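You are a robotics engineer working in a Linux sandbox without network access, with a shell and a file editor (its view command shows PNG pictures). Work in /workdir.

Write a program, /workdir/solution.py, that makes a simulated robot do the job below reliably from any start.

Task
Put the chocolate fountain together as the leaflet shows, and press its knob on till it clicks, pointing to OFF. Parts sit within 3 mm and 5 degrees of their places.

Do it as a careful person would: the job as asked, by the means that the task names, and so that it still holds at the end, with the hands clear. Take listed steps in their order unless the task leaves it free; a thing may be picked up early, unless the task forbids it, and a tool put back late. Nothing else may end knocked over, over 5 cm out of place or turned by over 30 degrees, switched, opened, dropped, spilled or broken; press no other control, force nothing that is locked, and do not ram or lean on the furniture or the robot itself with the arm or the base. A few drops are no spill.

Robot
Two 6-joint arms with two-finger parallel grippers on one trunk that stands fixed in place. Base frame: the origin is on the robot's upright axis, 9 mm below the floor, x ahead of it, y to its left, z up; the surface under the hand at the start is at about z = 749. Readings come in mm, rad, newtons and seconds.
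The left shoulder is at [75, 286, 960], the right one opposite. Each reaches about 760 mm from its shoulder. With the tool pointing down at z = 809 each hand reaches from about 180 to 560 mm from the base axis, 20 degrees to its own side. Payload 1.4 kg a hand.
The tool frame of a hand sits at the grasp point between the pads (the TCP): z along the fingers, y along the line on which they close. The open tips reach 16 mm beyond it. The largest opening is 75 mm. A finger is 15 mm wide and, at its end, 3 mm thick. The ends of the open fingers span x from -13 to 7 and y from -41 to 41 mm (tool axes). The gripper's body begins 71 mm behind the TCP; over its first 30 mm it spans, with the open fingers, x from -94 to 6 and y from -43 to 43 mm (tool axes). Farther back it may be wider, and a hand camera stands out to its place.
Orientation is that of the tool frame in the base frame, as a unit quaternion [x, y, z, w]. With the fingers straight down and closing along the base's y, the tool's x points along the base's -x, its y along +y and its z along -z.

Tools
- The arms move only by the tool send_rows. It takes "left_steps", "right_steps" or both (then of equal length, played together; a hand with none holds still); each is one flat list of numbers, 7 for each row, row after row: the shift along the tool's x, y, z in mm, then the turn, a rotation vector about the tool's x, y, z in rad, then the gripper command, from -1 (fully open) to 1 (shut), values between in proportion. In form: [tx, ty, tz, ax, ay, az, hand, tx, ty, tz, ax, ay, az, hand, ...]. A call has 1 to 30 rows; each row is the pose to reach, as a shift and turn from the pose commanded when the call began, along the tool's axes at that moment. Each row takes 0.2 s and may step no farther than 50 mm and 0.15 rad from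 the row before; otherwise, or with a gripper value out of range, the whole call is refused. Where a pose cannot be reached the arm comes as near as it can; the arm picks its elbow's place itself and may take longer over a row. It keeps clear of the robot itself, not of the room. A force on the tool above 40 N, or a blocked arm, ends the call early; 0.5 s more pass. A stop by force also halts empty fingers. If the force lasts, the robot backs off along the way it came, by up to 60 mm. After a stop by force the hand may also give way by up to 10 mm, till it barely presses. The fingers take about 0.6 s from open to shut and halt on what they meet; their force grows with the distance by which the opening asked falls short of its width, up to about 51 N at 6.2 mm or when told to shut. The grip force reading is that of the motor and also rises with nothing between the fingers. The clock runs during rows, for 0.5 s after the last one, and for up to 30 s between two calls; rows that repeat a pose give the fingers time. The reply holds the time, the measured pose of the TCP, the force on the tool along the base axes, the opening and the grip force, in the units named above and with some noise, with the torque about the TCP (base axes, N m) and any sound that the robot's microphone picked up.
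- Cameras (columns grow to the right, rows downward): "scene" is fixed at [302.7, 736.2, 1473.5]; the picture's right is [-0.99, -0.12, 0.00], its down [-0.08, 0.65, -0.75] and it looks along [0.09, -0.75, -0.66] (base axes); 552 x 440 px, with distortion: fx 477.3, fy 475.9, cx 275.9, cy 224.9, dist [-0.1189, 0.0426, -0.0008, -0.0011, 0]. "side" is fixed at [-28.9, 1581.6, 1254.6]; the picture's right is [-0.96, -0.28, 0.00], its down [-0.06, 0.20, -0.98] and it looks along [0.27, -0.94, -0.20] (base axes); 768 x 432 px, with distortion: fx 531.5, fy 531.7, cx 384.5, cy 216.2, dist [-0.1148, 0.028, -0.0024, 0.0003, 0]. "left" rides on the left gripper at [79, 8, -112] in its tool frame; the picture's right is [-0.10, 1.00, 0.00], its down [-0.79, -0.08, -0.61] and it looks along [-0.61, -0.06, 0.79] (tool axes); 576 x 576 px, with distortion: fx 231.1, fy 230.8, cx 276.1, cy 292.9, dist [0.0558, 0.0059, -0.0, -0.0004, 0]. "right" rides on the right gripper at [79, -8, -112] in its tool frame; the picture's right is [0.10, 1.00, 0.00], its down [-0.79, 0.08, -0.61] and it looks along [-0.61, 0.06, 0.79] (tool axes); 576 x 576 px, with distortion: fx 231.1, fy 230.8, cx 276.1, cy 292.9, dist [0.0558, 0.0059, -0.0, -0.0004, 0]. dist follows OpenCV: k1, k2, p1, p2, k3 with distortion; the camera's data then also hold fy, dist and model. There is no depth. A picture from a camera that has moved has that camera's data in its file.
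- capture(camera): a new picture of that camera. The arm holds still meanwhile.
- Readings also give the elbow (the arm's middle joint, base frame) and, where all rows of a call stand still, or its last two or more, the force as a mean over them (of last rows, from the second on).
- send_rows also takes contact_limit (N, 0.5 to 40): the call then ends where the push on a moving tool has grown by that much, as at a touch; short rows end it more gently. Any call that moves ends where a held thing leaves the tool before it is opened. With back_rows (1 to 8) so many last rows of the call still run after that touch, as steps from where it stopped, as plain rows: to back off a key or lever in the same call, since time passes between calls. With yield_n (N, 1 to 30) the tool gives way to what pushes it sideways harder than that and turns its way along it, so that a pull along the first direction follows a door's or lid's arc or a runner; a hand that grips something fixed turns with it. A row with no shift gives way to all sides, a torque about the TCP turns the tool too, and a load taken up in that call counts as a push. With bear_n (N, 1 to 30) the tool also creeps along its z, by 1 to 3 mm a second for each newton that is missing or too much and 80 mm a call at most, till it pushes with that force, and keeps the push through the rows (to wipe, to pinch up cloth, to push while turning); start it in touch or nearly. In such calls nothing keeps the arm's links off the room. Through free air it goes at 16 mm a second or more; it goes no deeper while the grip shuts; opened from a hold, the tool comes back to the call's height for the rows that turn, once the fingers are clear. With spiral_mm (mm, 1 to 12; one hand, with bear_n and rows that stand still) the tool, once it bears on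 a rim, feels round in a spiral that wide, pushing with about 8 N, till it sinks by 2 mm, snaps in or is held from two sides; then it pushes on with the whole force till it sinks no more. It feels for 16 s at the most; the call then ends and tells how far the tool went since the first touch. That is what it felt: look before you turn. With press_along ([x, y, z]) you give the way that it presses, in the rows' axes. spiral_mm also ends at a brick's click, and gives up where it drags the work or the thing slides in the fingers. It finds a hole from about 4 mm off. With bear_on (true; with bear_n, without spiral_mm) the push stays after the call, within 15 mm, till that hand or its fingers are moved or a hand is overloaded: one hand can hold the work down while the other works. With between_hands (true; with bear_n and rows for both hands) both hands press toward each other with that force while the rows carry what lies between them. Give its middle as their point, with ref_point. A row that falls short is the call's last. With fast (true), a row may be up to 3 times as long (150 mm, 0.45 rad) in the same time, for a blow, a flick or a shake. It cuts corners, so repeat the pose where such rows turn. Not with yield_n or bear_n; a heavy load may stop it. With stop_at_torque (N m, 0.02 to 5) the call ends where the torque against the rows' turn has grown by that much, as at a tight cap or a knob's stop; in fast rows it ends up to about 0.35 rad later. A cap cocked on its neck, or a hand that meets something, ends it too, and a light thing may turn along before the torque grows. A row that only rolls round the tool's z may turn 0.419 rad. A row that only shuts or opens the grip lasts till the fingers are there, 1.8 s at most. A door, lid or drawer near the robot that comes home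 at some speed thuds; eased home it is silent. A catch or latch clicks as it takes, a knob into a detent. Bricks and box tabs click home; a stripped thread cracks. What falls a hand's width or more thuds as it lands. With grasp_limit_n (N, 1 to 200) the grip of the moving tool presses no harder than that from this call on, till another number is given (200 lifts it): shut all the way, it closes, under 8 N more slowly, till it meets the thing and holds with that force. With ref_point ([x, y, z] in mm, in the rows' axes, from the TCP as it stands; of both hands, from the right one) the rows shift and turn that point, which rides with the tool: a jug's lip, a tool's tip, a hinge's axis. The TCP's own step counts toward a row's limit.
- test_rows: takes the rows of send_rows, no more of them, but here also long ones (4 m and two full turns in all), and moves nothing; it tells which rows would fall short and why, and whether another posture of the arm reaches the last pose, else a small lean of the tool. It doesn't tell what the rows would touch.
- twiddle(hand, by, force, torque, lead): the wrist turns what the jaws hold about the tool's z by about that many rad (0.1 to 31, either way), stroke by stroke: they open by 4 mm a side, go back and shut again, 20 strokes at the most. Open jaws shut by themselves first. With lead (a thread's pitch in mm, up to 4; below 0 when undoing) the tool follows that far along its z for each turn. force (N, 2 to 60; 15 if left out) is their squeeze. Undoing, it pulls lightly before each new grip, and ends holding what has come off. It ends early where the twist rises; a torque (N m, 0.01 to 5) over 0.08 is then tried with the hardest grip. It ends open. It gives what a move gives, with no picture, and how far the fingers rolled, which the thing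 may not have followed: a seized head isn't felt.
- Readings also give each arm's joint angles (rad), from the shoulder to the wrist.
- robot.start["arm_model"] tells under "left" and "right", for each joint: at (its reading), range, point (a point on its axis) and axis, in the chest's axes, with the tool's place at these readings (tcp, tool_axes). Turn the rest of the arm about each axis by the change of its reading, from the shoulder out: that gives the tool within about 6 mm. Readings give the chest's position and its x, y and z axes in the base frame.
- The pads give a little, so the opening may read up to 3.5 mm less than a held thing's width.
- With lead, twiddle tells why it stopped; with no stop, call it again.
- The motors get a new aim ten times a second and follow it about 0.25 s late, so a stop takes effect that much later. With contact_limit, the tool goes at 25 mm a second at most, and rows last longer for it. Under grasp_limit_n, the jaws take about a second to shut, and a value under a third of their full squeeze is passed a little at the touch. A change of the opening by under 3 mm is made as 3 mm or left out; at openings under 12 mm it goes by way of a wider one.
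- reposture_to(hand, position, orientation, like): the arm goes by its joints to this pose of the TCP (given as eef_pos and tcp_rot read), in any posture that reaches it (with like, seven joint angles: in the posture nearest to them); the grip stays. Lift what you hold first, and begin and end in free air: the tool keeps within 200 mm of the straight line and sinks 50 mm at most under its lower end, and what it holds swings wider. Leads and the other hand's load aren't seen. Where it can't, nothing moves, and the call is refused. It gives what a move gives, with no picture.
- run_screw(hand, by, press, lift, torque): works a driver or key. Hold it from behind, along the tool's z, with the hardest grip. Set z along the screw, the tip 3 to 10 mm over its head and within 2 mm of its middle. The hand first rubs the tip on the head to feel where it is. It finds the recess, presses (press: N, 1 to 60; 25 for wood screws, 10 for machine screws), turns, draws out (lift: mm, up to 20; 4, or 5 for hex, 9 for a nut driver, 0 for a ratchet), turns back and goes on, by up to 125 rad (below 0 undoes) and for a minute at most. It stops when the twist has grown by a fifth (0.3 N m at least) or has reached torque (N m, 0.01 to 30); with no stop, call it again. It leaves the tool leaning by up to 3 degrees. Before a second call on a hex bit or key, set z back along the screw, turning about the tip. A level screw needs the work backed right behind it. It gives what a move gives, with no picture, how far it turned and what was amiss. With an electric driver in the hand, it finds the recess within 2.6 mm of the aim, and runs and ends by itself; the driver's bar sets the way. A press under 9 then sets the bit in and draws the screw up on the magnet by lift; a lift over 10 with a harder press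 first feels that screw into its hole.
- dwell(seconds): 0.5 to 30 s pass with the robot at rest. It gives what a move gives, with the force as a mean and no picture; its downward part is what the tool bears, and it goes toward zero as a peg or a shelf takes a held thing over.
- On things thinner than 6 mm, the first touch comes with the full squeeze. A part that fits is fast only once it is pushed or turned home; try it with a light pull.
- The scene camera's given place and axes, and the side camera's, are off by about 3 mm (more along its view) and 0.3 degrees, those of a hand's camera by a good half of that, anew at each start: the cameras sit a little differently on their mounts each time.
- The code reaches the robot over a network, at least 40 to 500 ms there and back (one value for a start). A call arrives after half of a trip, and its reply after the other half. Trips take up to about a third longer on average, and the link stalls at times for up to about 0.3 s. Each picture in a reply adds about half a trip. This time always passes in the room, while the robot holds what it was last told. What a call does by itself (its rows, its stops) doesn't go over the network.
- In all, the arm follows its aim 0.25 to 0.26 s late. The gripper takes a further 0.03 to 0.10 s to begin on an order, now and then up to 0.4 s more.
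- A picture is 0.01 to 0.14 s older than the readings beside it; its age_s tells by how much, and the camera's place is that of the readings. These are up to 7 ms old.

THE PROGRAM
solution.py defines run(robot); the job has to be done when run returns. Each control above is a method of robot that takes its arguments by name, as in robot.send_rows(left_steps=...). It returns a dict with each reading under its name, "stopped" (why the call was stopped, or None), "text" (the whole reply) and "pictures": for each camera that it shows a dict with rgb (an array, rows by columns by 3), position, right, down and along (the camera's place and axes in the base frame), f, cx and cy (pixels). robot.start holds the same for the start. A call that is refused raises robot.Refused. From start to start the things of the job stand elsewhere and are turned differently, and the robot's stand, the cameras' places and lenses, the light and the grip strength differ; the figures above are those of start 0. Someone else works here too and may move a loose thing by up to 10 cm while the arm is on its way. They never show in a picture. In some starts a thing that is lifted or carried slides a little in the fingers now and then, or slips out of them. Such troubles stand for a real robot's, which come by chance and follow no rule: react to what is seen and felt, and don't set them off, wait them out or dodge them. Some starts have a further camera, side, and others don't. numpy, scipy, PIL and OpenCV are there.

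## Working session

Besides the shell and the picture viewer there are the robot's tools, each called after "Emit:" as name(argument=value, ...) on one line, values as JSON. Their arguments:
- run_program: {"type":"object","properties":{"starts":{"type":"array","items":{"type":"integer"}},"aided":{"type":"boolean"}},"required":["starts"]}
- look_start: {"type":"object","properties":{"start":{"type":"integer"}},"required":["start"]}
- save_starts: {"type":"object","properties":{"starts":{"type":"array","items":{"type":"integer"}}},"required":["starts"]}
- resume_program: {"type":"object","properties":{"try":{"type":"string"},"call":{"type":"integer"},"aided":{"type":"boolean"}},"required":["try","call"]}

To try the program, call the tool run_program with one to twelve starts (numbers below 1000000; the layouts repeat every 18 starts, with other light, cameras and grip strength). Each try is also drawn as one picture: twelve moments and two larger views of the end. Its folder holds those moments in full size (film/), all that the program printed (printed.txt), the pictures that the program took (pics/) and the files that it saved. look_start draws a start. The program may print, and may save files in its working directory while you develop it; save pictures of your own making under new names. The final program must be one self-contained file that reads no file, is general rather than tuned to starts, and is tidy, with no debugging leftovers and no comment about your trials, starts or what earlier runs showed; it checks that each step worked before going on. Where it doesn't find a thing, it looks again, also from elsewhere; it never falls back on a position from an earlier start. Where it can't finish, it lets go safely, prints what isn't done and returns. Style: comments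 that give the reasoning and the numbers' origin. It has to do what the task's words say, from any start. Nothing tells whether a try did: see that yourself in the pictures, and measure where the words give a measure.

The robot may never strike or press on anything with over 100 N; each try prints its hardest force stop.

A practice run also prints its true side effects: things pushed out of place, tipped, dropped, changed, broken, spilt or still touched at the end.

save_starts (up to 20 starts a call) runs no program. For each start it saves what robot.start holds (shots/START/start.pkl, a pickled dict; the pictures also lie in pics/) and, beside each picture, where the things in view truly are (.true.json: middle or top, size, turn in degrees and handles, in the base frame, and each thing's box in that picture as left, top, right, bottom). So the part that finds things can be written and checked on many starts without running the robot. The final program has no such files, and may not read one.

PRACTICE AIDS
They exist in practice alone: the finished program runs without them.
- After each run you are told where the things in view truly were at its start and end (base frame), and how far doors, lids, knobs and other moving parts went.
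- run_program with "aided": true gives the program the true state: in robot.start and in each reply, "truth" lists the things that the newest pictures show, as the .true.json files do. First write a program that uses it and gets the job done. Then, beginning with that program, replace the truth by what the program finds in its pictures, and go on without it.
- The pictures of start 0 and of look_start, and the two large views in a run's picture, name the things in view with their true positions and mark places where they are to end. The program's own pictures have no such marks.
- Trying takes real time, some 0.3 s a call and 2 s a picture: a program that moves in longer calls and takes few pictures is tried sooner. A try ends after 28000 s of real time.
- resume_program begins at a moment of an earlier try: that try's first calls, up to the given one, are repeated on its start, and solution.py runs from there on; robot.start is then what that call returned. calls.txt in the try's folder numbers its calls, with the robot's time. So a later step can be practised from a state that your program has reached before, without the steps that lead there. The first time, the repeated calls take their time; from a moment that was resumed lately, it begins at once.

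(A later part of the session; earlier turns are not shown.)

```bash
cd /workdir && cat src/c_arm.py src/d_world.py src/e_vision.py
```

```text
# ---------------------------------------------------------------- driving a soft arm with friction

class Arm:
    """One arm, driven joint by joint in the frame of its own readings.

    A joint stays where it is until its aim is farther off than friction over stiffness: its lag.
    So a long move leads each aim by that lag. The last millimetres are made by shaking the aims
    to and fro by a little over the lag, less and less, which leaves each joint in the middle.
    """

    STIFFNESS = np.array([80.0, 80.0, 80.0, 10.0, 10.0, 10.0])  # N m/rad: torque read over aim error
    LAG = np.array([0.005, 0.022, 0.016, 0.019, 0.013, 0.011])  # rad: aim less reading in slow sweeps
    DROOP = np.array([0, 0.0003, 0.0004, 0.0005, 0, 0])  # rad for each N m of the arm's own weight
    SHAKE = LAG * [1, 1, -1, 1, -1, -1]  # with these signs the joints' swings nearly cancel at the tool
    EMPTY = (0.0, np.zeros(3))

    def __init__(self, robot, side):
        self.robot, self.side = robot, side
        self.note(robot.start)
        self.aim = self.q.copy()
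        self.grip = -1.0
        self.load = self.EMPTY  # kg, and where in the tool frame
        self.trim = np.zeros(6)  # what the joints were last seen to hang beyond that
        self.travelled = np.zeros(6)

    def note(self, reply):
        """Joint readings are rounded to 0.1 degree, the TCP's to 0.1 mm: let the TCP refine them."""
        side = self.side
        self.reply = reply
        q = joints_from_reading(side, reply[side + "_joint angles"])
        T = forward(side, q)
        R = Rotation.from_quat(reply[side + "_tcp_rot"]).as_matrix()
        miss = np.r_[reply[side + "_eef_pos"] - T[:3, 3], rotvec(R @ T[:3, :3].T)]
        scale = np.array([0.06] * 3 + [0.0006] * 3)
        J = jacobian(side, q, T[:3, 3]) / scale[:, None]
        self.q = q + np.linalg.solve(J.T @ J + np.eye(6) / 0.0006 ** 2, J.T @ (miss / scale))
        self.gap = reply[side + "_finger_gap"]
        self.force = np.array(reply[side + "_wrist_force"])

    def resting(self, q):
        """The aim under which joints at q feel no pull."""
        own = joint_loads(self.side, q, self.EMPTY)
        return q - self.trim - self.DROOP * own - (joint_loads(self.side, q, self.load) - own) / self.STIFFNESS

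    def send(self, aims, **options):
        """Plays joint aims as rows, split where a step is over a row's 50 mm or 0.15 rad."""
        rows, last = [], self.aim
        for aim in np.clip(aims, Q_LOW + 0.005, Q_HIGH - 0.005):
            step = inverse(forward(self.side, last)) @ forward(self.side, aim)
            n = int(max(np.linalg.norm(step[:3, 3]) / 46, np.linalg.norm(rotvec(step[:3, :3])) / 0.13)) + 1
            rows += [last + (aim - last) * (k + 1) / n for k in range(n)]
            last = aim
        while rows:
            steps = inverse(forward(self.side, self.aim)) @ forward(self.side, np.array(rows[:30]))
            turns = rotvec(steps[:, :3, :3])
            wide = np.nonzero(np.linalg.norm(turns, axis=1) > 1.5)[0]  # rotation vectors stretch beyond
            n = wide[0] if len(wide) else len(steps)
            flat = np.c_[steps[:n, :3, 3], turns[:n], np.full(n, self.grip)].ravel().tolist()
            self.note(self.robot.send_rows(**{self.side + "_steps": flat}, **options))
            self.aim, rows = rows[n - 1], rows[n:]
            if self.reply["stopped"] or "out of reach" in self.reply["text"]:
                why = self.reply["stopped"] or "out of reach"
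                self.regain_aim()
                raise Trouble(f"the {self.side} arm was stopped: {why}")

    def regain_aim(self):
        """A call that ends early leaves the aim unknown; only reposture_to sets it outright."""
        for rise in (0, 8, 20, 40):
            self.aim = backward(self.side, shifted(forward(self.side, self.resting(self.q)), rise * UP))
            T = forward(self.side, self.aim)
            try:
                self.note(self.robot.reposture_to(
                    hand=self.side, position=T[:3, 3].tolist(), like=self.reply[self.side + "_joint angles"],
                    orientation=Rotation.from_matrix(T[:3, :3]).as_quat().tolist()))
                return
            except self.robot.Refused:
                self.aim = self.resting(self.q)

    def follow(self, path):
        """Takes the joints along path (one row each) and leaves them at rest at its end."""
        steps = np.diff(np.vstack([self.q, path]), axis=0)
        travel = np.abs(steps).sum(0)
        self.travelled = self.travelled + travel
        self.trim = self.trim * np.exp(-travel.max() / 0.5)
        # A joint with next to no way to go is not led: it would only jump past its place.
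        aims = self.resting(path) + 0.9 * self.LAG * np.sign(steps) * (travel > 0.003)
        self.send(np.vstack([aims, aims[-1], aims[-1], self.resting(path[-1])]))

    def shake(self, path, joints=1, swings=9, free=True):
        """Shakes the joints along path (two rows each), then lets the shaking die away at its end."""
        size = np.r_[np.full(len(path) - 1, 1.6), np.linspace(1.7, 1.0, swings)]
        path = np.vstack([path] + [path[-1]] * (swings - 1))
        rest = self.resting(path)
        swung = rest + (size * (-1) ** np.arange(len(size))[::-1])[:, None] * self.SHAKE * joints
        self.travelled = self.travelled + np.abs(path[-1] - self.q) + 0.005 * joints
        self.send(np.stack([swung, rest], 1).reshape(-1, 6))
        if free:
            self.trim = self.trim + 0.6 * np.clip(self.q - path[-1], -0.012, 0.012) * joints

    def set_gap(self, mm, **options):
        self.grip = float(np.clip(1 - mm / 37.5, -1, 1))
        self.send([self.aim] * 2, **options)
# ---------------------------------------------------------------- what is believed to be where

class World:
    """A Kalman filter over a tree of frames: table, parts, cameras and the two arms.

    The hands are up to 6 degrees from where they are read, so every picture also calibrates the
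    arm that took it: its mount, each joint's offset, its sag under weight, and its play, which is
    drawn afresh whenever the joint moves. A frame has six unknowns: a shift and a turn away from
    its anchor, both along its parent's axes.
    """

    PLAY = np.array([0.002, 0.001, 0.001, 0.002, 0.0025, 0.0025])  # rad left over once the rest is fitted

    def __init__(self, arms, pictures):
        self.arms = arms
        self.x, self.P = np.zeros(0), np.zeros((0, 0))
        self.slot, self.parent, self.anchor = {}, {}, {}
        self.travelled = {side: np.zeros(6) for side in SIDES}
        self.unseen = 205.0  # the height of the tallest part that has yet to be found
        self.covered = [(x, y) for x in (-80, 160) for y in (-400, 400)]
        self.put("table", None, pose(740 * UP), [0, 0, 10, 0, 0, 0])
        for side in SIDES:
            self.put(side + " root", None, pose(ROOT[side]), [10, 8, 8, 0.012, 0.02, 0.005])
            self.reset(side + " offsets", [0.02, 0.02, 0.03, 0.06, 0.06, 0.04])
            self.reset(side + " sag", [0, 0.0007, 0.001, 0.004, 0.004, 0.004])
            self.x[self.slot[side + " sag"]] = [0, 0.001, 0.0005, 0.008, 0.008, 0.008]  # rad for each N m
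            self.reset(side + " play", self.PLAY)
            mount = inverse(forward(side, arms[side].q)) @ camera_pose(pictures[side])
            self.put(side + " camera", side, mount, [1.2] * 3 + [0.003] * 3)
        for name in set(pictures) - set(SIDES):
            self.put(name + " camera", None, camera_pose(pictures[name]), [3] * 3 + [0.005] * 3)

    def reset(self, name, doubt):
        if name not in self.slot:
            self.slot[name] = slice(len(self.x), len(self.x) + 6)
            self.x, self.P = np.pad(self.x, (0, 6)), np.pad(self.P, (0, 6))
        s = self.slot[name]
        self.x[s] = self.P[s] = self.P[:, s] = 0
        self.loosen(name, doubt)

    def loosen(self, name, doubt):
        self.P[self.slot[name], self.slot[name]] += np.diag(np.square(doubt))

    def put(self, name, parent, at, doubt):
        self.parent[name], self.anchor[name] = parent, at
        self.reset(name, doubt)

    def forget(self, name):
        for child in [c for c, parent in self.parent.items() if parent == name]:
            self.forget(child)
        self.parent.pop(name, None)

    def renew_play(self, arms):
        for side in SIDES:
            s = self.slot[side + " play"]
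            kept = np.exp(-np.abs(arms[side].travelled - self.travelled[side]) / 0.01)
            self.travelled[side] = arms[side].travelled
            self.x[s] *= kept
            self.P[s] *= kept[:, None]
            self.P[:, s] *= kept
            self.loosen(side + " play", self.PLAY * np.sqrt(1 - kept ** 2))

    def local(self, name):
        x, at = self.x[self.slot[name]], self.anchor[name]
        return pose(at[:3, 3] + x[:3], rotation(x[3:]) @ at[:3, :3])

    def frame(self, name, arms=None):
        """A frame's pose, and its motion (shift at the origin, turn) for each unknown: 6 x n."""
        if name is None:
            return np.eye(4), np.zeros((6, len(self.x)))
        if name in SIDES:
            arm = (arms or self.arms)[name]
            A = self.frame(name + " root")[1]
            points, axes, T = self.links(name, arm.q, arm.load)
            motion = np.vstack([np.cross(points, axes).T, axes.T])
            A[:, self.slot[name + " offsets"]] = A[:, self.slot[name + " play"]] = motion
            A[:, self.slot[name + " sag"]] = motion * joint_loads(name, arm.q, arm.load)
            return T, A
        above, A = self.frame(self.parent[name], arms)
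        T, R = above @ self.local(name), above[:3, :3]
        A[:, self.slot[name]] = np.block([[R, np.cross(T[:3, 3], R.T).T], [0 * R, R]])
        return T, A

    def where(self, name):
        return self.frame(name)[0]

    def mount(self, side):
        return self.local(side + " camera")

    def parts(self):
        return [name for name in SHAPES if name in self.parent]

    def poses(self):
        return {name: self.where(name) for name in self.parts()}

    def fence(self):
        """The sides of the patch of table on which parts have been seen."""
        for name, T in self.poses().items():
            if self.parent[name] == "table":
                self.covered = np.vstack([self.covered, apply(T, SHAPES[name].skin)[:, :2]])
        hull = ConvexHull(self.covered)
        self.covered = hull.points[hull.vertices]
        return hull.equations

    def joint_error(self, side, q, load=None):
        offsets, sag, play = (self.x[self.slot[side + kind]] for kind in (" offsets", " sag", " play"))
        return offsets + play + sag * joint_loads(side, q, load or self.arms[side].load)

    def links(self, side, q, load=None):
        """Like chain, but where the arm truly is when its joints read q."""
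        points, axes, T = chain(side, q + self.joint_error(side, q, load))
        G = self.local(side + " root") @ pose(-ROOT[side])
        return apply(G, points), axes @ G[:3, :3].T, G @ T

    def joints(self, side, T):
        """What the joints have to read for the tool to be truly at T."""
        true = backward(side, pose(ROOT[side]) @ inverse(self.local(side + " root")) @ T)
        q = true - self.joint_error(side, true - self.x[self.slot[side + " offsets"]])
        return true - self.joint_error(side, q)


def camera_pose(picture):
    axes = np.array([picture["right"], picture["down"], picture["along"]], float).T
    return pose(picture["position"], Rotation.from_matrix(axes).as_matrix())
# ---------------------------------------------------------------- matching outlines to pictures
# The parts are mirror steel and take on the colours of the room, so only their edges are used.

def edge_field(image, blur):
    """Per pixel, strength (0 to 1) times the cosine and sine of twice the gradient's direction."""
    gx, gy = cv2.Sobel(image, -1, 1, 0, scale=0.125), cv2.Sobel(image, -1, 0, 1, scale=0.125)
    xx, yy, xy = (cv2.transform(a * b, np.ones((1, 3))) for a, b in ((gx, gx), (gy, gy), (gx, gy)))
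    total = xx + yy + 0.025 ** 2  # wood grain and camera noise stay under this gradient
    return cv2.GaussianBlur(np.dstack([(xx - yy) / total, 2 * xy / total]), (0, 0), blur)


def sample(image, uv, how=cv2.INTER_LINEAR):
    uv = np.clip(uv, -9, 9999).astype(np.float32)
    return cv2.remap(image, uv[..., 0], uv[..., 1], how)


def doubled(normals):
    return np.stack([normals[..., 0] ** 2 - normals[..., 1] ** 2, 2 * normals[..., 0] * normals[..., 1]], -1)


class View:
    """One picture, with the arms as they stood when it was taken."""

    def __init__(self, world, camera, picture):
        self.world, self.camera = world, camera
        self.arms = {side: copy.copy(arm) for side, arm in world.arms.items()}
        self.focal = np.array([picture["f"], picture.get("fy", picture["f"])])
        self.centre = np.array([picture["cx"], picture["cy"]])
        self.dist = picture.get("dist", [0] * 5)
        rgb = np.asarray(picture["rgb"], np.float32)[:365 if camera in SIDES else None]  # then comes the hand's body
        self.image = cv2.GaussianBlur(np.sqrt(rgb / 255), (0, 0), 0.6)
        self.fields = {}

    def eye(self):
        return self.world.frame(self.camera + " camera", self.arms)[0]

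    def field(self, blur):
        if blur not in self.fields:
            self.fields[blur] = edge_field(self.image, blur)
        return self.fields[blur]

    def project(self, X, eye):
        Y = (X - eye[:3, 3].astype(X.dtype)) @ eye[:3, :3].astype(X.dtype)
        depth = np.maximum(Y[..., 2], 0.3 * np.hypot(Y[..., 0], Y[..., 1]) + 1e-6)
        x, y = Y[..., 0] / depth, Y[..., 1] / depth
        k1, k2, p1, p2, k3 = self.dist
        r = np.minimum(x * x + y * y, 3.2 if self.camera in SIDES else 1)  # the lens model ends at the corners
        g = 1 + r * (k1 + r * (k2 + r * k3))
        return np.stack([x * g + 2 * p1 * x * y + p2 * (r + 2 * x * x),
                         y * g + p1 * (r + 2 * y * y) + 2 * p2 * x * y], -1) * self.focal + self.centre

    def within(self, uv):
        return ((uv > 4) & (uv < np.array(self.image.shape[1::-1]) - 5)).all(-1)

    def robot_solids(self):
        """What of the robot can get in the way: convex pieces (as planes) and balls."""
        solids, balls = [box_planes(*np.array(box)) for box in TRUNK], []
        for side, arm in self.arms.items():
            points, axes, T = self.world.links(side, arm.q[None])
            solids += [planes @ inverse(T[0]) for planes in hand_planes(arm.gap)]
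            if side != self.camera:
                centres, radii = link_balls(points, axes)
                balls += [np.c_[centres[0], radii], np.c_[apply(T[0], WRIST_BALLS[:, :3]), WRIST_BALLS[:, 3] + 4]]
        return solids, np.vstack(balls)

    def covers(self):
        return (*self.robot_solids(), {name: self.world.frame(name, self.arms)[0] for name in self.world.parts()})

    def outline(self, name, T, eye, covers):
        """The edge points of a part at T that show: in its own frame, in the picture, and their normals there."""
        shape, at = SHAPES[name], eye[:3, 3]
        X, along, trust = shape.edges(apply(inverse(T), at), self.focal[0])
        W = apply(T, X)
        uv = self.project(W, eye)
        ok = np.nonzero(self.within(uv))[0]
        solids, balls, parts = covers
        for planes in solids:
            ok = ok[~behind_planes(W[ok], at, planes)]
        ok = ok[(ray_distance(W[ok], at, balls[:, :3]) > balls[:, 3]).all(1)]
        for other, U in parts.items():
            body = SHAPES[other]
            if other != name and (ray_distance(W[ok], at, U[None, :3, 3]) < np.hypot(body.span, body.height)).any():
                ok = ok[~body.hides(apply(inverse(U), W[ok]), apply(inverse(U), at))]
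        tangent = unit(self.project(apply(T, X[ok] + 0.1 * along[ok]), eye) - uv[ok])
        return X[ok], uv[ok], tangent[:, ::-1] * [-1, 1], trust[ok]

    def agreement(self, uv, normals, blur=0.6):
        """For each of k sets of points (k, n, 2): how well the picture's edges run through them, up to 1."""
        return (sample(self.field(blur), uv) * doubled(normals).astype(np.float32)).sum(2).mean(1)

    def nearest_edges(self, uv, normals, reach):
        """The edge nearest to each point along its normal, and how clear it is (0 to 1)."""
        t = np.arange(-reach - 1, reach + 1.01, 0.25)
        line, along = uv[:, None] + t[:, None] * normals[:, None], (normals[:, ::-1] * [1, -1])[:, None]
        colours = sum(sample(self.image, line + k * along, cv2.INTER_CUBIC) for k in (-1, 0, 1)) / 3
        step, t = np.linalg.norm(colours[:, 4:] - colours[:, :-4], axis=2), t[3:-3]
        before, here, after = step[:, :-2], step[:, 1:-1], step[:, 2:]
        merit = ((here > before) & (here >= after)) * np.minimum(here, 0.08) * np.exp(-1.4 * (t / reach) ** 2)
        best = np.arange(len(uv)), merit.argmax(1)
        a, b, c = before[best], here[best], after[best]
        found = uv + (t[best[1]] + 0.25 * np.clip(0.5 * (a - c) / (a - 2 * b + c - 1e-9), -1, 1))[:, None] * normals
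        parallel = (unit(sample(self.field(0.6), found[None])[0]) * doubled(normals)).sum(1) > 0.6
        return found, np.clip((b - 0.015) / 0.04, 0, 1) * parallel * (merit[best] > 0)

    def relative(self, name):
        """How a part moves against the camera for each unknown."""
        return self.world.frame(name, self.arms)[1] - self.world.frame(self.camera + " camera", self.arms)[1]

    def search(self, names):
        """Where these parts may be several pixels from their believed places, shifts the belief to the
        best match among thousands of guesses, drawn ever closer round the best ones."""
        world, eye, covers = self.world, self.eye(), self.covers()
        outlines = {name: self.outline(name, covers[2][name], eye, covers) for name in names}
        if sum(len(o[0]) for o in outlines.values()) < 12:
            return
        rng = np.random.default_rng(0)
        W = np.vstack([apply(covers[2][name], o[0]) for name, o in outlines.items()])
        some = rng.permutation(len(W))[:220]
        W, normals = W[some], np.vstack([o[2] for o in outlines.values()])[some]
        B, pivot = self.relative(max(names, key=lambda name: len(outlines[name][0]))), W.mean(0)
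        B[:3] += np.cross(B[3:].T, pivot).T
        spread = np.linalg.cholesky(B @ world.P @ B.T + 1e-12 * np.eye(6))

        def pixels(guesses):
            moves = guesses @ spread.T
            return self.project(apply(pose(pivot + moves[:, :3], rotation(moves[:, 3:])), W - pivot).astype(np.float32), eye)

        doubt = np.sqrt(((pixels(np.eye(6)) - pixels(np.zeros((1, 6)))) ** 2).sum((0, 2)).mean())
        if doubt < 1.5:
            return
        count = int(np.clip(100 * doubt, 300, 1200))
        guesses = np.vstack([np.zeros(6), rng.normal(size=(3 * count, 6))])
        for stage, blur in enumerate([b for b in (5, 4, 3, 3, 2, 2, 1.3) if b < doubt / 1.5] + [1.3, 0.6]):
            merit = self.agreement(pixels(guesses), normals, blur) * np.exp(-0.006 * (guesses ** 2).sum(1))
            best = guesses[np.argsort(-merit)[:25]]
            guesses = np.vstack([best, best[rng.integers(0, 25, count)] + 0.6 * (
                best[rng.integers(0, 25, count)] - best[rng.integers(0, 25, count)]) * rng.random((count, 1))
                + rng.normal(size=(count, 6)) * 0.35 * 0.7 ** stage * rng.random((count, 1))])
        world.x = world.x + world.P @ B.T @ np.linalg.solve(spread.T, best[0])

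    def absorb(self, groups=(), weight=1.0):
        """Corrects the belief by this picture. Gives, for each part in sight, the share of its edge
        points that were found and their number. groups: lists of parts to search for first."""
        world = self.world
        world.renew_play(self.arms)
        believed, names = world.x.copy(), world.parts()
        for group in groups:
            self.search(group)
        for reach in (3.5, 2.2, 1.5, 1.5):
            eye, covers, matches, seen = self.eye(), self.covers(), {}, {}
            for name in names:
                X, uv, normals, trust = self.outline(name, covers[2][name], eye, covers)
                if len(X) >= 8:
                    found, clear = self.nearest_edges(uv, normals, reach)
                    share = np.average(clear * (np.linalg.norm(found - uv, axis=1) < 0.8 * reach), weights=trust)
                    seen[name] = share, len(X)
                    if share > 0.25:
                        matches[name] = X, found, normals, clear * trust ** 2
            names = list(seen)
            for _ in range(3):
                H, g = self.evidence(matches, reach / 2.5)
                blend = np.eye(len(g)) + weight * world.P @ H
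                world.x = world.x + np.linalg.solve(blend, weight * world.P @ g + believed - world.x)
        P = np.linalg.solve(blend, world.P)
        world.P = (P + P.T) / 2
        return seen

    def evidence(self, matches, scatter):
        """The normal equations that the matched edge points give for the unknowns."""
        world = self.world
        eye, C = world.frame(self.camera + " camera", self.arms)
        H, g = np.zeros_like(world.P), np.zeros_like(world.x)
        for name, (X, found, normals, clear) in matches.items():
            T, A = world.frame(name, self.arms)
            W = apply(T, X)
            uv = self.project(W + 0.01 * np.eye(4, 3)[:, None], eye)
            miss = ((found - uv[3]) * normals).sum(1)
            slope = ((uv[:3] - uv[3]) * normals).sum(2).T / 0.01
            J = np.c_[slope, np.cross(W, slope)]
            # An edge is good to 0.4 pixels, but neighbours err together: a part counts as 20 points at most.
            w = clear / (1 + (miss / scatter) ** 2) ** 2 / 0.4 ** 2 * min(1, 20 / (clear.sum() + 1))
            H += (A - C).T @ (J.T * w @ J) @ (A - C)
            g += (A - C).T @ (J.T @ (w * miss))
        return H, g


# ---------------------------------------------------------------- finding parts on the table

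class TableMap:
    """Several pictures laid onto level planes over a patch of the table, where rings are circles."""

    CELL = 1.5

    def __init__(self, world, views, low, high):
        self.world, self.views = world, [(view, view.eye(), view.covers()) for view in views]
        x, y = np.meshgrid(*(np.arange(a, b, self.CELL) for a, b in zip(low, high)))
        self.places = np.dstack([x, y, 0 * x + world.where("table")[2, 3]]).astype(np.float32)
        self.fields = {}

    def blend(self, height, measure):
        """The mean over the pictures of measure(picture laid on the plane); near ones count more."""
        X = self.places + np.float32([0, 0, height])
        total, weights = 0, 0.02
        for view, eye, (solids, balls, _) in self.views:
            few, at = X[3::6, 3::6].reshape(-1, 3), eye[:3, 3]
            shown = view.within(view.project(few, eye)) & (ray_distance(few, at, balls[:, :3]) > balls[:, 3]).all(1)
            shown &= ~np.any([behind_planes(few, at, planes) for planes in solids], 0)
            weight = shown * np.minimum(view.focal[0] / np.linalg.norm(few - at, axis=1), 1) ** 2
            weight = cv2.resize(weight.reshape(X[3::6, 3::6].shape[:2]).astype(np.float32), X.shape[1::-1])[..., None]
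            total, weights = total + weight * measure(sample(view.image, view.project(X, eye))), weights + weight
        return total / weights

    def ring(self, radius, height):
        if height not in self.fields:
            self.fields[height] = self.blend(height, lambda flat: edge_field(flat, 0.8))
        n = int(radius / self.CELL) + 3
        out = np.dstack(np.meshgrid(np.arange(-n, n + 1), np.arange(-n, n + 1)))
        band = np.exp(-(np.linalg.norm(out, axis=2) - radius / self.CELL) ** 2)
        kernel = doubled(unit(out)) * (band / band.sum())[..., None]
        return sum(cv2.filter2D(self.fields[height][..., i], -1, kernel[..., i]) for i in (0, 1))

    def redness(self):
        red = self.blend(14, lambda flat: (flat[..., :1] - flat[..., 1:2]) / (flat[..., :1] + flat[..., 1:2] + 0.1))[..., 0]
        return cv2.GaussianBlur(red, (0, 0), 5) - cv2.GaussianBlur(red, (0, 0), 18)

    def candidates(self, name, count):
        shape = SHAPES[name]
        if name == "knob":
            votes = self.redness()
        else:  # the rings that nothing overhangs
            votes = sum(np.sqrt(r) * self.ring(r, z) for r, z, sharp in shape.outline if sharp and shape.hides(
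                r * HEADINGS[:, :3, 0] + z * UP, np.array([2e3, 0, 1e4])).mean() < 0.3)
        peaks = np.argwhere(votes == cv2.dilate(votes, np.ones((9, 9))))
        return [self.places[i, j].astype(float) for i, j in peaks[np.argsort(-votes[tuple(peaks.T)])[:count]]]

    def match(self, name, T, reach=3.0):
        """How well the whole outline fits near pose T (about 0.5 for a true one), and where best."""
        steps = np.linspace(-reach, reach, 7)
        shifts = np.array(list(itertools.product(steps, steps, [0])))
        total, weights = np.zeros(len(shifts)), 3.0
        for view, eye, covers in self.views:
            X, _, normals, _ = view.outline(name, T, eye, covers)
            if len(X):
                weight = len(X) * min(view.focal[0] / np.linalg.norm(T[:3, 3] - eye[:3, 3]), 1)
                total += weight * view.agreement(view.project(apply(T, X) + shifts[:, None], eye), normals)
                weights += weight
        return total.max() / weights, shifted(T, shifts[total.argmax()])

    def contrast(self, T, bright, dark):
        """How much lighter (in green) the points bright are than the points dark, on a part at T."""
        total, weights = 0.0, 1e-9
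        for view, eye, (solids, _, _) in self.views:
            W = apply(T, bright + dark)
            uv = view.project(W, eye)
            if view.within(uv).all() and not any(behind_planes(W, eye[:3, 3], planes).any() for planes in solids):
                green = sample(view.image, uv[None])[0, :, 1]
                weight = (view.focal[0] / np.linalg.norm(W[0] - eye[:3, 3])) ** 2
                total += weight * (green[:len(bright)].mean() - green[len(bright):].mean())
                weights += weight
        return total / weights

    def match_turned(self, name, place):
        """The same for the base, whose panel is black, and the knob, whose mark is white."""
        if name == "base":
            spots = [(x, y, 0) for x in (105, 140) for y in (-55, 55)], [(x, y, 30) for x in (100, 148) for y in (-24, 24)]
        else:
            spots = [(x, 0, 24) for x in (5, 8, 11)], [(-x, 0, 24) for x in (5, 8, 11)]

        def tried(T, reach):
            score, T = self.match(name, T, reach)
            return score + 0.5 * self.contrast(T, *spots), T

        size = SHAPES[name].span
        best = [tried(pose(place) @ spin, 3 + size / 30) for spin in HEADINGS[::1 if size > 50 else 2]]
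        for kept, step, reach in ((3, 0.05, 3), (1, 0.017, 1.5)):
            best = [tried(T @ pose(R=turn(2, k * step)), reach)
                    for _, T in sorted(best, key=first)[-kept:] for k in range(-2, 3)]
        return max(best, key=first)

    def find(self, names):
        """(score, name, pose) for each part, best first; no two are put in the same place."""
        found = []
        for name in names:
            turned = name in ("base", "knob")
            for place in self.candidates(name, 3 if turned else 8):
                score, T = self.match_turned(name, place) if turned else self.match(name, pose(place))
                found.append((score, name, T))
        taken = {name: T for name, T in self.world.poses().items() if self.world.parent[name] == "table"}
        for score, name, T in sorted(found, key=first, reverse=True):
            if name not in taken and all(np.linalg.norm(T[:2, 3] - U[:2, 3]) > 0.8 * (SHAPES[name].radius + SHAPES[other].radius)
                                         for other, U in taken.items()):
                taken[name] = T
                yield score, name, T
```

```bash
cd /workdir && cat src/f_plan.py; for f in dev/lib.py dev/hooks.py dev/stub.py dev/build.py dev/sheet.py; do echo "#### $f"; cat $f; done
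```

```text
# ---------------------------------------------------------------- keeping clear

class Room:
    """How near one arm, with what it holds, comes to everything else."""

    PACE = np.array([450.0, 450.0, 350.0, 220.0, 170.0, 120.0])  # about the mm that the hand goes per rad

    def __init__(self, world, side, gap=75.0, load=None, without=(), moved=None):
        """load: (name, its pose in the tool frame); moved: poses that replace the believed ones."""
        self.world, self.side = world, side
        self.balls = hand_balls(gap)
        self.bare = len(self.balls)
        if load:
            skin = apply(load[1], SHAPES[load[0]].skin)
            self.balls = np.vstack([self.balls, np.c_[skin, np.zeros(len(skin))]])
        poses = {**world.poses(), **(moved or {})}
        self.things = [(SHAPES[name], T) for name, T in poses.items()
                       if name not in without and not (load and name == load[0])]
        other = OTHER[side]
        points, axes, T = world.links(other, world.arms[other].q[None])
        centres, radii = link_balls(points, axes)
        rough = np.array([(-10, 0, -15, 55), (-45, 0, -70, 75), (-44, 0, -150, 50), (60, 0, -122, 50)], float)
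        self.other = np.vstack([centres[0], apply(T[0], rough[:, :3])]), np.r_[radii, rough[:, 3]]
        self.fence, self.table = world.fence(), world.where("table")[2, 3]

    def clearance(self, q):
        """Millimetres of free room (60 at most) for each of the postures q (k, 6)."""
        if len(q) > 400:
            return np.concatenate([self.clearance(q[i:i + 400]) for i in range(0, len(q), 400)])
        points, axes, T = self.world.links(self.side, q)
        centres, radii = link_balls(points, axes)
        X = np.concatenate([apply(T, self.balls[:, :3]), centres], 1).reshape(-1, 3)
        radii = np.r_[self.balls[:, 3], radii]
        above = X[:, 2] - self.table
        d = np.min([above - self.world.unseen] + [box_distance(X, *np.array(box)) for box in TRUNK], 0)
        # The leaflet (265 mm high, leaning back) and other people's things begin 35 mm outside the parts.
        inside = -(X[:, :2] @ self.fence[:, :2].T + self.fence[:, 2]).max(1)
        d = np.minimum(d, np.maximum(inside + 35 + 0.35 * above, above - 275))
        for shape, at in self.things:
            near = np.nonzero(np.abs(X - apply(at, UP * shape.height / 2)).max(1)
                              < np.hypot(shape.span, shape.height / 2) + 90)[0]
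            local = apply(inverse(at), X[near])
            beyond = box_distance(local, np.array([-shape.span] * 2 + [0]), np.array([shape.span] * 2 + [shape.height]))
            d[near] = np.minimum(d[near], np.maximum(shape.distance(local), beyond))
        centres, others = self.other
        apart = (X * X).sum(1)[:, None] - 2 * X @ centres.T + (centres * centres).sum(1)
        d = np.minimum(d, (np.sqrt(np.maximum(apart, 0)) - others).min(1))
        return np.minimum((d.reshape(len(q), -1) - radii).min(1), 60)

    def in_sight(self, eye, point, ignore):
        X = point + np.linspace(0.05, 1, 30)[:, None] * (eye - point)
        centres, radii = self.other
        hiding = [shape.distance(apply(inverse(at), X)) for shape, at in self.things
                  if not any(shape is SHAPES[name] for name in ignore)]
        hiding += [box_distance(X, *np.array(box)) for box in TRUNK]
        return np.min(hiding) > 8 and (np.linalg.norm(X[10:, None] - centres, axis=2) > radii).all()

    def line(self, a, b, step):
        n = int(np.linalg.norm((b - a) * self.PACE) / step) + 1
        return a + np.linspace(0, 1, n + 1)[1:, None] * (b - a)

    def route(self, start, goal):
        """A short way through joint space with 30 mm to spare, or less near its ends where it must."""
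        ends = np.array([start, goal])
        spare = self.clearance(ends)

        def free(q):
            away = np.linalg.norm((q[:, None] - ends) * self.PACE, axis=2)
            return self.clearance(q) >= np.minimum(30, (np.minimum(spare, 0.8 * spare) - 2 + 0.1 * away).min(1))

        nodes, tested = ends, {}
        rng = np.random.default_rng(0)
        for spread in (0, 60, 120, 200, 300):
            if spread:
                raised = np.array([backward(self.side, shifted(forward(self.side, q), rise * UP))
                                   for q in ends for rise in (30, 60, 100, 160, 240)])
                share = np.clip(rng.uniform(-0.3, 1.3, (120, 1)), 0, 1)
                scattered = start + share * (goal - start) + (rng.normal(size=(120, 6)) * 0.7
                                                              - [0, 0.7, 0.2, 0, 0, 0]) * spread / self.PACE
                fresh = np.vstack([raised, scattered]) if spread == 60 else scattered
                fresh = np.clip(fresh, Q_LOW + 0.06, Q_HIGH - 0.06)
                fresh = fresh[unfolded(self.side, fresh)]
                nodes = np.vstack([nodes, fresh[free(fresh)][:45]])
            cost = np.linalg.norm((nodes[:, None] - nodes) * self.PACE, axis=2) + 30
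            for _ in range(250):
                for (i, j), ok in tested.items():
                    cost[i, j] = cost[j, i] = cost[i, j] * ok
                before = dijkstra(cost, indices=0, return_predecessors=True)[1]
                if before[1] < 0:
                    break
                way = [1]
                while way[0]:
                    way.insert(0, before[way[0]])
                for edge in zip(way, way[1:]):
                    if edge not in tested:
                        q = self.line(*nodes[list(edge)], 14)
                        tested[edge] = free(q).all() and unfolded(self.side, q).all()
                    if not tested[edge]:
                        break
                else:
                    return nodes[way]
        raise Trouble(f"there is no free way for the {self.side} arm")


def unfolded(side, q):
    """True where the hand and its camera stay well off the arm's own pedestal and upper arm."""
    points, _, T = chain(side, q)
    X = apply(T, np.array([(0, 0, 0), (90, 0, -122), (-44, 0, -100)], float))
    shoulder, along = points[:, 1:2], unit(points[:, 2:3] - points[:, 1:2])
    off_arm = X - shoulder - along * np.clip(((X - shoulder) * along).sum(2, keepdims=True), 0, UPPER_ARM)
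    off_pedestal = np.maximum(X - ROOT[side], [-np.inf, -np.inf, 0])
    return np.minimum(np.linalg.norm(off_arm, axis=2), np.linalg.norm(off_pedestal, axis=2) - 15).min(1) > 75


# ---------------------------------------------------------------- choosing a grasp

class Grasp:
    """The tool's pose in a part's frame (for heading 0), with the width held and the opening to come with."""

    def __init__(self, pitch, on_part, on_pad, width, gap, cost=0.0, yaw=0.0):
        R = pointing(yaw, pitch)
        self.hold = pose(on_part - R @ on_pad, R)
        self.pitch, self.width, self.gap, self.cost = pitch, width, gap, cost


def grasps(name):
    h = SHAPES[name].height
    pitches = range(30, 86, 5)
    if name == "basin":  # by the rim, with the finger inside just short of the sloping floor
        return [Grasp(p, (0, s * 91.2, 31), (0, 0, 6), 3.5, 30, abs(p - 35) / 30) for p in range(0, 56, 5) for s in (-1, 1)]
    if name == "auger":
        return [Grasp(p, UP * z, (0, 0, -3), 23, 60, abs(p - 60) / 40 + abs(z - 110) / 100) for p in pitches for z in (110, 140, 165)]
    if name == "knob":  # by the faces of its fin
        return [Grasp(p, UP * 18, (0, 0, 10), 14, 36, abs(p - 25) / 30) for p in range(0, 56, 5)]
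    if "tier" in name:  # by the collar, which is only 13 mm high: the tips stay 3 mm over the cone
        lowest = [7.5 * np.sin(a) + 10 * np.cos(a) for a in np.radians(range(30, 65, 2))]
        return [Grasp(p, UP * (h - 10 + low), (0, 0, 6), 46, 75, abs(p - 50) / 40) for p, low in zip(range(30, 65, 2), lowest)]
    if name == "crown":
        return [Grasp(p, UP * 29, (0, 0, 2), 56, 75, abs(p - 45) / 40) for p in pitches]
    return [Grasp(p, UP * (h - 12), (0, 0, 3), 34, 70, abs(p - 50) / 40) for p in pitches]


def rate(world, side, legs):
    """Cost of each of k ways to do a move; legs are (room, k tool poses that it passes through)."""
    postures = [world.joints(side, T) for _, T in legs]
    room_left = np.min([np.where(unfolded(side, q), joint_room(q), -1) for q in postures], 0)
    spare = np.where(room_left > 0.04, 60.0, -1)
    for (room, _), q in zip(legs, postures):
        ok = spare > 3
        if ok.any():
            spare[ok] = np.minimum(spare[ok], room.clearance(q[ok]))
    twisted = (postures[0][:, 4:] ** 2).sum(1)
    cost = 30 / np.clip(spare - 2, 0.1, 25) + 0.25 / np.clip(room_left, 0.01, 0.35) + 0.5 * twisted
    return np.where(spare > 3, cost, np.inf)


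BACK_OFF = pose((0, 0, -55))


def plan_carry(world, name, source, target, rise, sides=SIDES):
    """The best (cost, arm, grasp, tool pose at the source, at the target) for moving a part."""
    best = (np.inf, None, None, None, None)
    for side in sides:
        for grasp in grasps(name):
            spins = HEADINGS[::24] if name == "knob" else HEADINGS
            takes, puts = source @ spins @ grasp.hold, target @ spins @ grasp.hold
            before, between, after = (Room(world, side, grasp.gap, **how) for how in (
                {"moved": {name: source}}, {"without": [name]}, {"moved": {name: target}}))
            take = rate(world, side, [(before, takes), (before, takes @ BACK_OFF), (between, shifted(takes, 55 * UP))])
            if take.min() + grasp.cost + 1.9 > best[0] or np.isinf(take.min()):
                continue
            put = rate(world, side, [(after, puts), (after, puts @ BACK_OFF)]
                       + [(between, shifted(puts, share * rise * UP)) for share in (0.5, 1)])
            i, j = [np.argmin(take + put)] * 2 if name == "knob" else (take.argmin(), put.argmin())
            best = min(best, (take[i] + put[j] + grasp.cost, side, grasp, takes[i], puts[j]), key=first)
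    return best


# ---------------------------------------------------------------- choosing where to look from

def plan_view(world, side, point, distance=200.0, slope=25.0, across=None, load=None, ignore=()):
    """Joints from which a hand's camera sees point, as near as may be from that distance, looking
    down by slope degrees, and square to the heading across."""
    pitch, yaw, away, dip = (a.ravel() for a in np.meshgrid(
        np.radians(np.arange(-10, 91, 10)), np.radians(np.arange(-150, 151, 12.5)),
        distance * np.array([0.85, 1, 1.25, 1.6, 2]), np.radians([16, 28])))
    R = turn(2, yaw) @ turn(1, np.pi - pitch)
    mount = world.mount(side)
    # The fingers cover the picture's middle and what lies beyond it, so the point is put short of that.
    sight = (R @ mount[:3, :3] @ np.stack([0 * dip, -np.sin(dip), np.cos(dip)], 1)[..., None])[..., 0]
    eyes = point - away[:, None] * sight
    q = world.joints(side, pose(eyes - R @ mount[:3, 3], R))
    cost = (3 * np.log(away / distance) ** 2 + ((np.degrees(np.arcsin(-sight[:, 2])) - slope) / 25) ** 2
            + 0.15 * (q[:, 4:] ** 2).sum(1) + np.linalg.norm((q - world.arms[side].q) * Room.PACE, axis=1) / 1500)
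    if across is not None:
        cost += 2 * (unit(sight[:, :2]) @ level(across)[:2]) ** 2
    order = [i for i in np.argsort(cost)[unfolded(side, q)[np.argsort(cost)]] if joint_room(q[i]) > 0.12]
    room = Room(world, side, world.arms[side].gap, load)
    for batch in np.array_split(order[:1500], 25):
        for i in batch[room.clearance(q[batch]) > 30] if len(batch) else ():
            if room.in_sight(eyes[i], point, ignore):
                return q[i]
    raise Trouble(f"the {side} hand has no free view")


#### dev/lib.py
import glob,sys
sys.path.insert(0,'/workdir/dev')
for _f in sorted(glob.glob('/workdir/src/*.py'))+['/workdir/dev/hooks.py','/workdir/dev/stub.py']: exec(compile(open(_f).read(),_f,'exec'))
from sheet import grid,pics,up
LAYOUTS=list(range(18))+[25,29,36,43,50,56,65,79,82]
#### dev/hooks.py


# ======== dev hooks
import pickle, time
np.set_printoptions(precision=2,suppress=True,linewidth=170)
LOG=[]
class Spy:
    def __init__(s,r): s.r=r;s.start=r.start;s.Refused=r.Refused;s.n=0;s.last=r.start;LOG.append(('start',r.start))
    def __getattr__(s,name):
        def f(**kw):
            s.n+=1;out=getattr(s.r,name)(**kw)
            if name=='capture': LOG.append(('cap',kw['camera'],out,s.n))
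            elif name!='test_rows':
                LOG.append(('go',name,kw,s.n,out));s.last=out
                extra=[l for l in out['text'].split('\n') if not l.startswith(('left_','right_','chest','clock')) and 'joints allow' not in l and 'mean' not in l]
                if extra or out['stopped']: print('   [call',s.n,name,extra,out['stopped'],']')
            return out
        return f
def save(): pickle.dump(LOG,open('log.pkl','wb'))
#### dev/stub.py
TN={'fountain base':'base','fountain basin':'basin','long column tube':'long tube','medium column tube':'medium tube','short column tube':'short tube','large fountain tier':'large tier','medium fountain tier':'medium tier','small fountain tier':'small tier','fountain crown':'crown','drying peg':'peg','fountain knob':'knob','fountain auger':'auger'}
def true_poses(things):
    W={}
    for t in things:
        if t['name'] in TN:
            n=TN[t['name']];c=np.array(t['centre'],float);c[2]=t['foot_top_z'][0];y=np.radians(t['yaw'])
            if n=='base': W[n]=pose(c+40*level(y+np.pi/2),turn(2,y-np.pi/2));W['shaft']=W[n]@SHAFT_ON_BASE
            else: W[n]=pose(c,turn(2,y+np.pi/2))
    return W
def shot_truth(i):
    import glob,json
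    return true_poses([t for f in glob.glob(f'/workdir/shots/{i}/pics/*.true.json') for t in json.load(open(f))['things']])
class StubArm:
    def __init__(s,q): s.q=q;s.gap=75
class Stub:
    def __init__(s,W,cal=None,arms=None):
        s.W=W;s.table=W['base'][2,3];s.cal=cal or {k:np.zeros(21) for k in SIDES}
        s.arms=arms or {k:StubArm(np.array([0,-.6,1.8,1.2,0,0])) for k in SIDES}
        P=[(-80,400),(-80,-400),(160,400),(160,-400)]
        for n,T in W.items(): P+=list(apply(T,SHAPES[n].skin)[:,:2])
        P+=list(apply(W['base'],[(160,36,0),(160,-36,0)])[:,:2])
        s.F=ConvexHull(P).equations
    def mount(s,side): return pose((80,8.5,-113.2),rotation((-.4965,-.5476,1.6021))) if side=='left' else pose((77.7,-7.9,-113.1),rotation((-.5335,-.4838,1.4158)))
    unseen=0
    def where(s,n): return pose(s.table*UP) if n=='table' else s.W[n]
    def poses(s): return s.W
    def fence(s): return s.F
    def G(s,side): x=s.cal[side];return pose(ROOT[side]+x[15:18],rotation(x[12:15]))@pose(-ROOT[side])
    def dq(s,side,q): x=s.cal[side];return x[:6]+np.r_[0,x[18:21],0,0]*joint_loads(side,q,Arm.EMPTY)
    def links(s,side,q):
        p,a,T=chain(side,q+s.dq(side,q));G=s.G(side);return apply(G,p),a@G[:3,:3].T,G@T
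    def tool(s,side,q): return s.links(side,q)[2]
    def joints(s,side,T):
        t=backward(side,inverse(s.G(side))@T);q=t-s.cal[side][:6]
        for _ in range(2): q=t-s.dq(side,q)
        return q
STACK={'basin':(75,70),'auger':(97,45),'long tube':(79,222),'large tier':(126,175),'medium tube':(163,138),'medium tier':(190,111),'short tube':(223,78),'small tier':(238,63),'crown':(267,35)}

CAL0={'left':np.array([-0.0051, 0.0008, 0.0195, -0.0822, -0.0377, 0.004, -0.0003, -0.0001, -0.0001, -0.3141, -0.0052, 0.2565, 0.0002, -0.0173, -0.0008, -16.0637, -2.3244, 3.5176, 0.0011, -0.0014, 0.0099]),
'right':np.array([0.0045, 0.0003, 0.0021, 0.0093, 0.0246, 0.0069, -0.0006, 0.0001, 0.0002, 0.7459, -0.1403, -1.1667, 0.0039, -0.0159, 0.0007, 1.9736, 2.1114, -3.2904, 0.0008, 0.0, 0.0068])}

class FakeRobot:
    def __init__(s,start): s.start=start
def draw(view,sc=1.5,names=None,extra=None,label=''):
    im=cv2.resize((view.image[:,:,::-1]**2*255).astype(np.uint8),None,fx=sc,fy=sc,interpolation=cv2.INTER_CUBIC);eye=view.eye();cov=view.covers()
    for n,T in list(cov[2].items())+(extra or []):
        for u in view.outline(n,T,eye,cov)[1]: cv2.circle(im,tuple(np.round(((u+.5)*sc-.5)*8).astype(int)),7,(255,0,255),-1,cv2.LINE_AA,3)
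    im=np.ascontiguousarray(im[::-1,::-1]) if view.camera in SIDES else im
    cv2.putText(im,str(label),(5,22),0,.7,(0,0,255),2);return im
#### dev/build.py
import sys,glob
# python3 dev/build.py [extra files...]  -> solution.py
mods=sorted(glob.glob('/workdir/src/*.py'))
def text(extra=()): return '\n\n\n'.join(open(f).read().strip('\n') for f in mods+list(extra))+'\n'
if __name__=='__main__':
    t=text(sys.argv[1:]);compile(t,'solution.py','exec');open('/workdir/solution.py','w').write(t);print(t.count('\n'),'lines')
#### dev/sheet.py
import pickle,cv2,numpy as np,sys
def pics(run):
    import glob
    L=pickle.load(open(glob.glob(f'/workdir/runs/{run}*/log.pkl')[0],'rb'))
    out=[];last=None
    for e in L:
        if e[0]=='go': last=e[4]
        if e[0]=='cap':
            p=dict(e[2]['pictures'][e[1]]);p['cam']=e[1];p['read']=last;p['truth']=e[2].get('truth');out.append(p)
    return out
def grid(ims,n,path='/workdir/tmp/a.png'):
    h=max(i.shape[0] for i in ims);w=max(i.shape[1] for i in ims)
    ims=[cv2.copyMakeBorder(i,0,h-i.shape[0],0,w-i.shape[1],0) for i in ims]
    while len(ims)%n: ims.append(ims[0]*0)
    cv2.imwrite(path,np.vstack([np.hstack(ims[i:i+n]) for i in range(0,len(ims),n)]))
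def up(p,k,sc=1,rows=400):
    im=p['rgb'][:,:,::-1]
    if p['cam'] in('left','right'): im=im[:rows][::-1,::-1]
    im=cv2.resize(im,None,fx=sc,fy=sc,interpolation=cv2.INTER_CUBIC if sc>1 else cv2.INTER_AREA)
    cv2.putText(im,str(k),(5,25),0,0.8,(0,0,255),2);return im
if __name__=='__main__':
    P=pics(sys.argv[1]);sc=float(sys.argv[2]);n=int(sys.argv[3])
    idx=[int(a) for a in sys.argv[4:]] or range(len(P))
    grid([up(P[k],k,sc) for k in idx],n)
```

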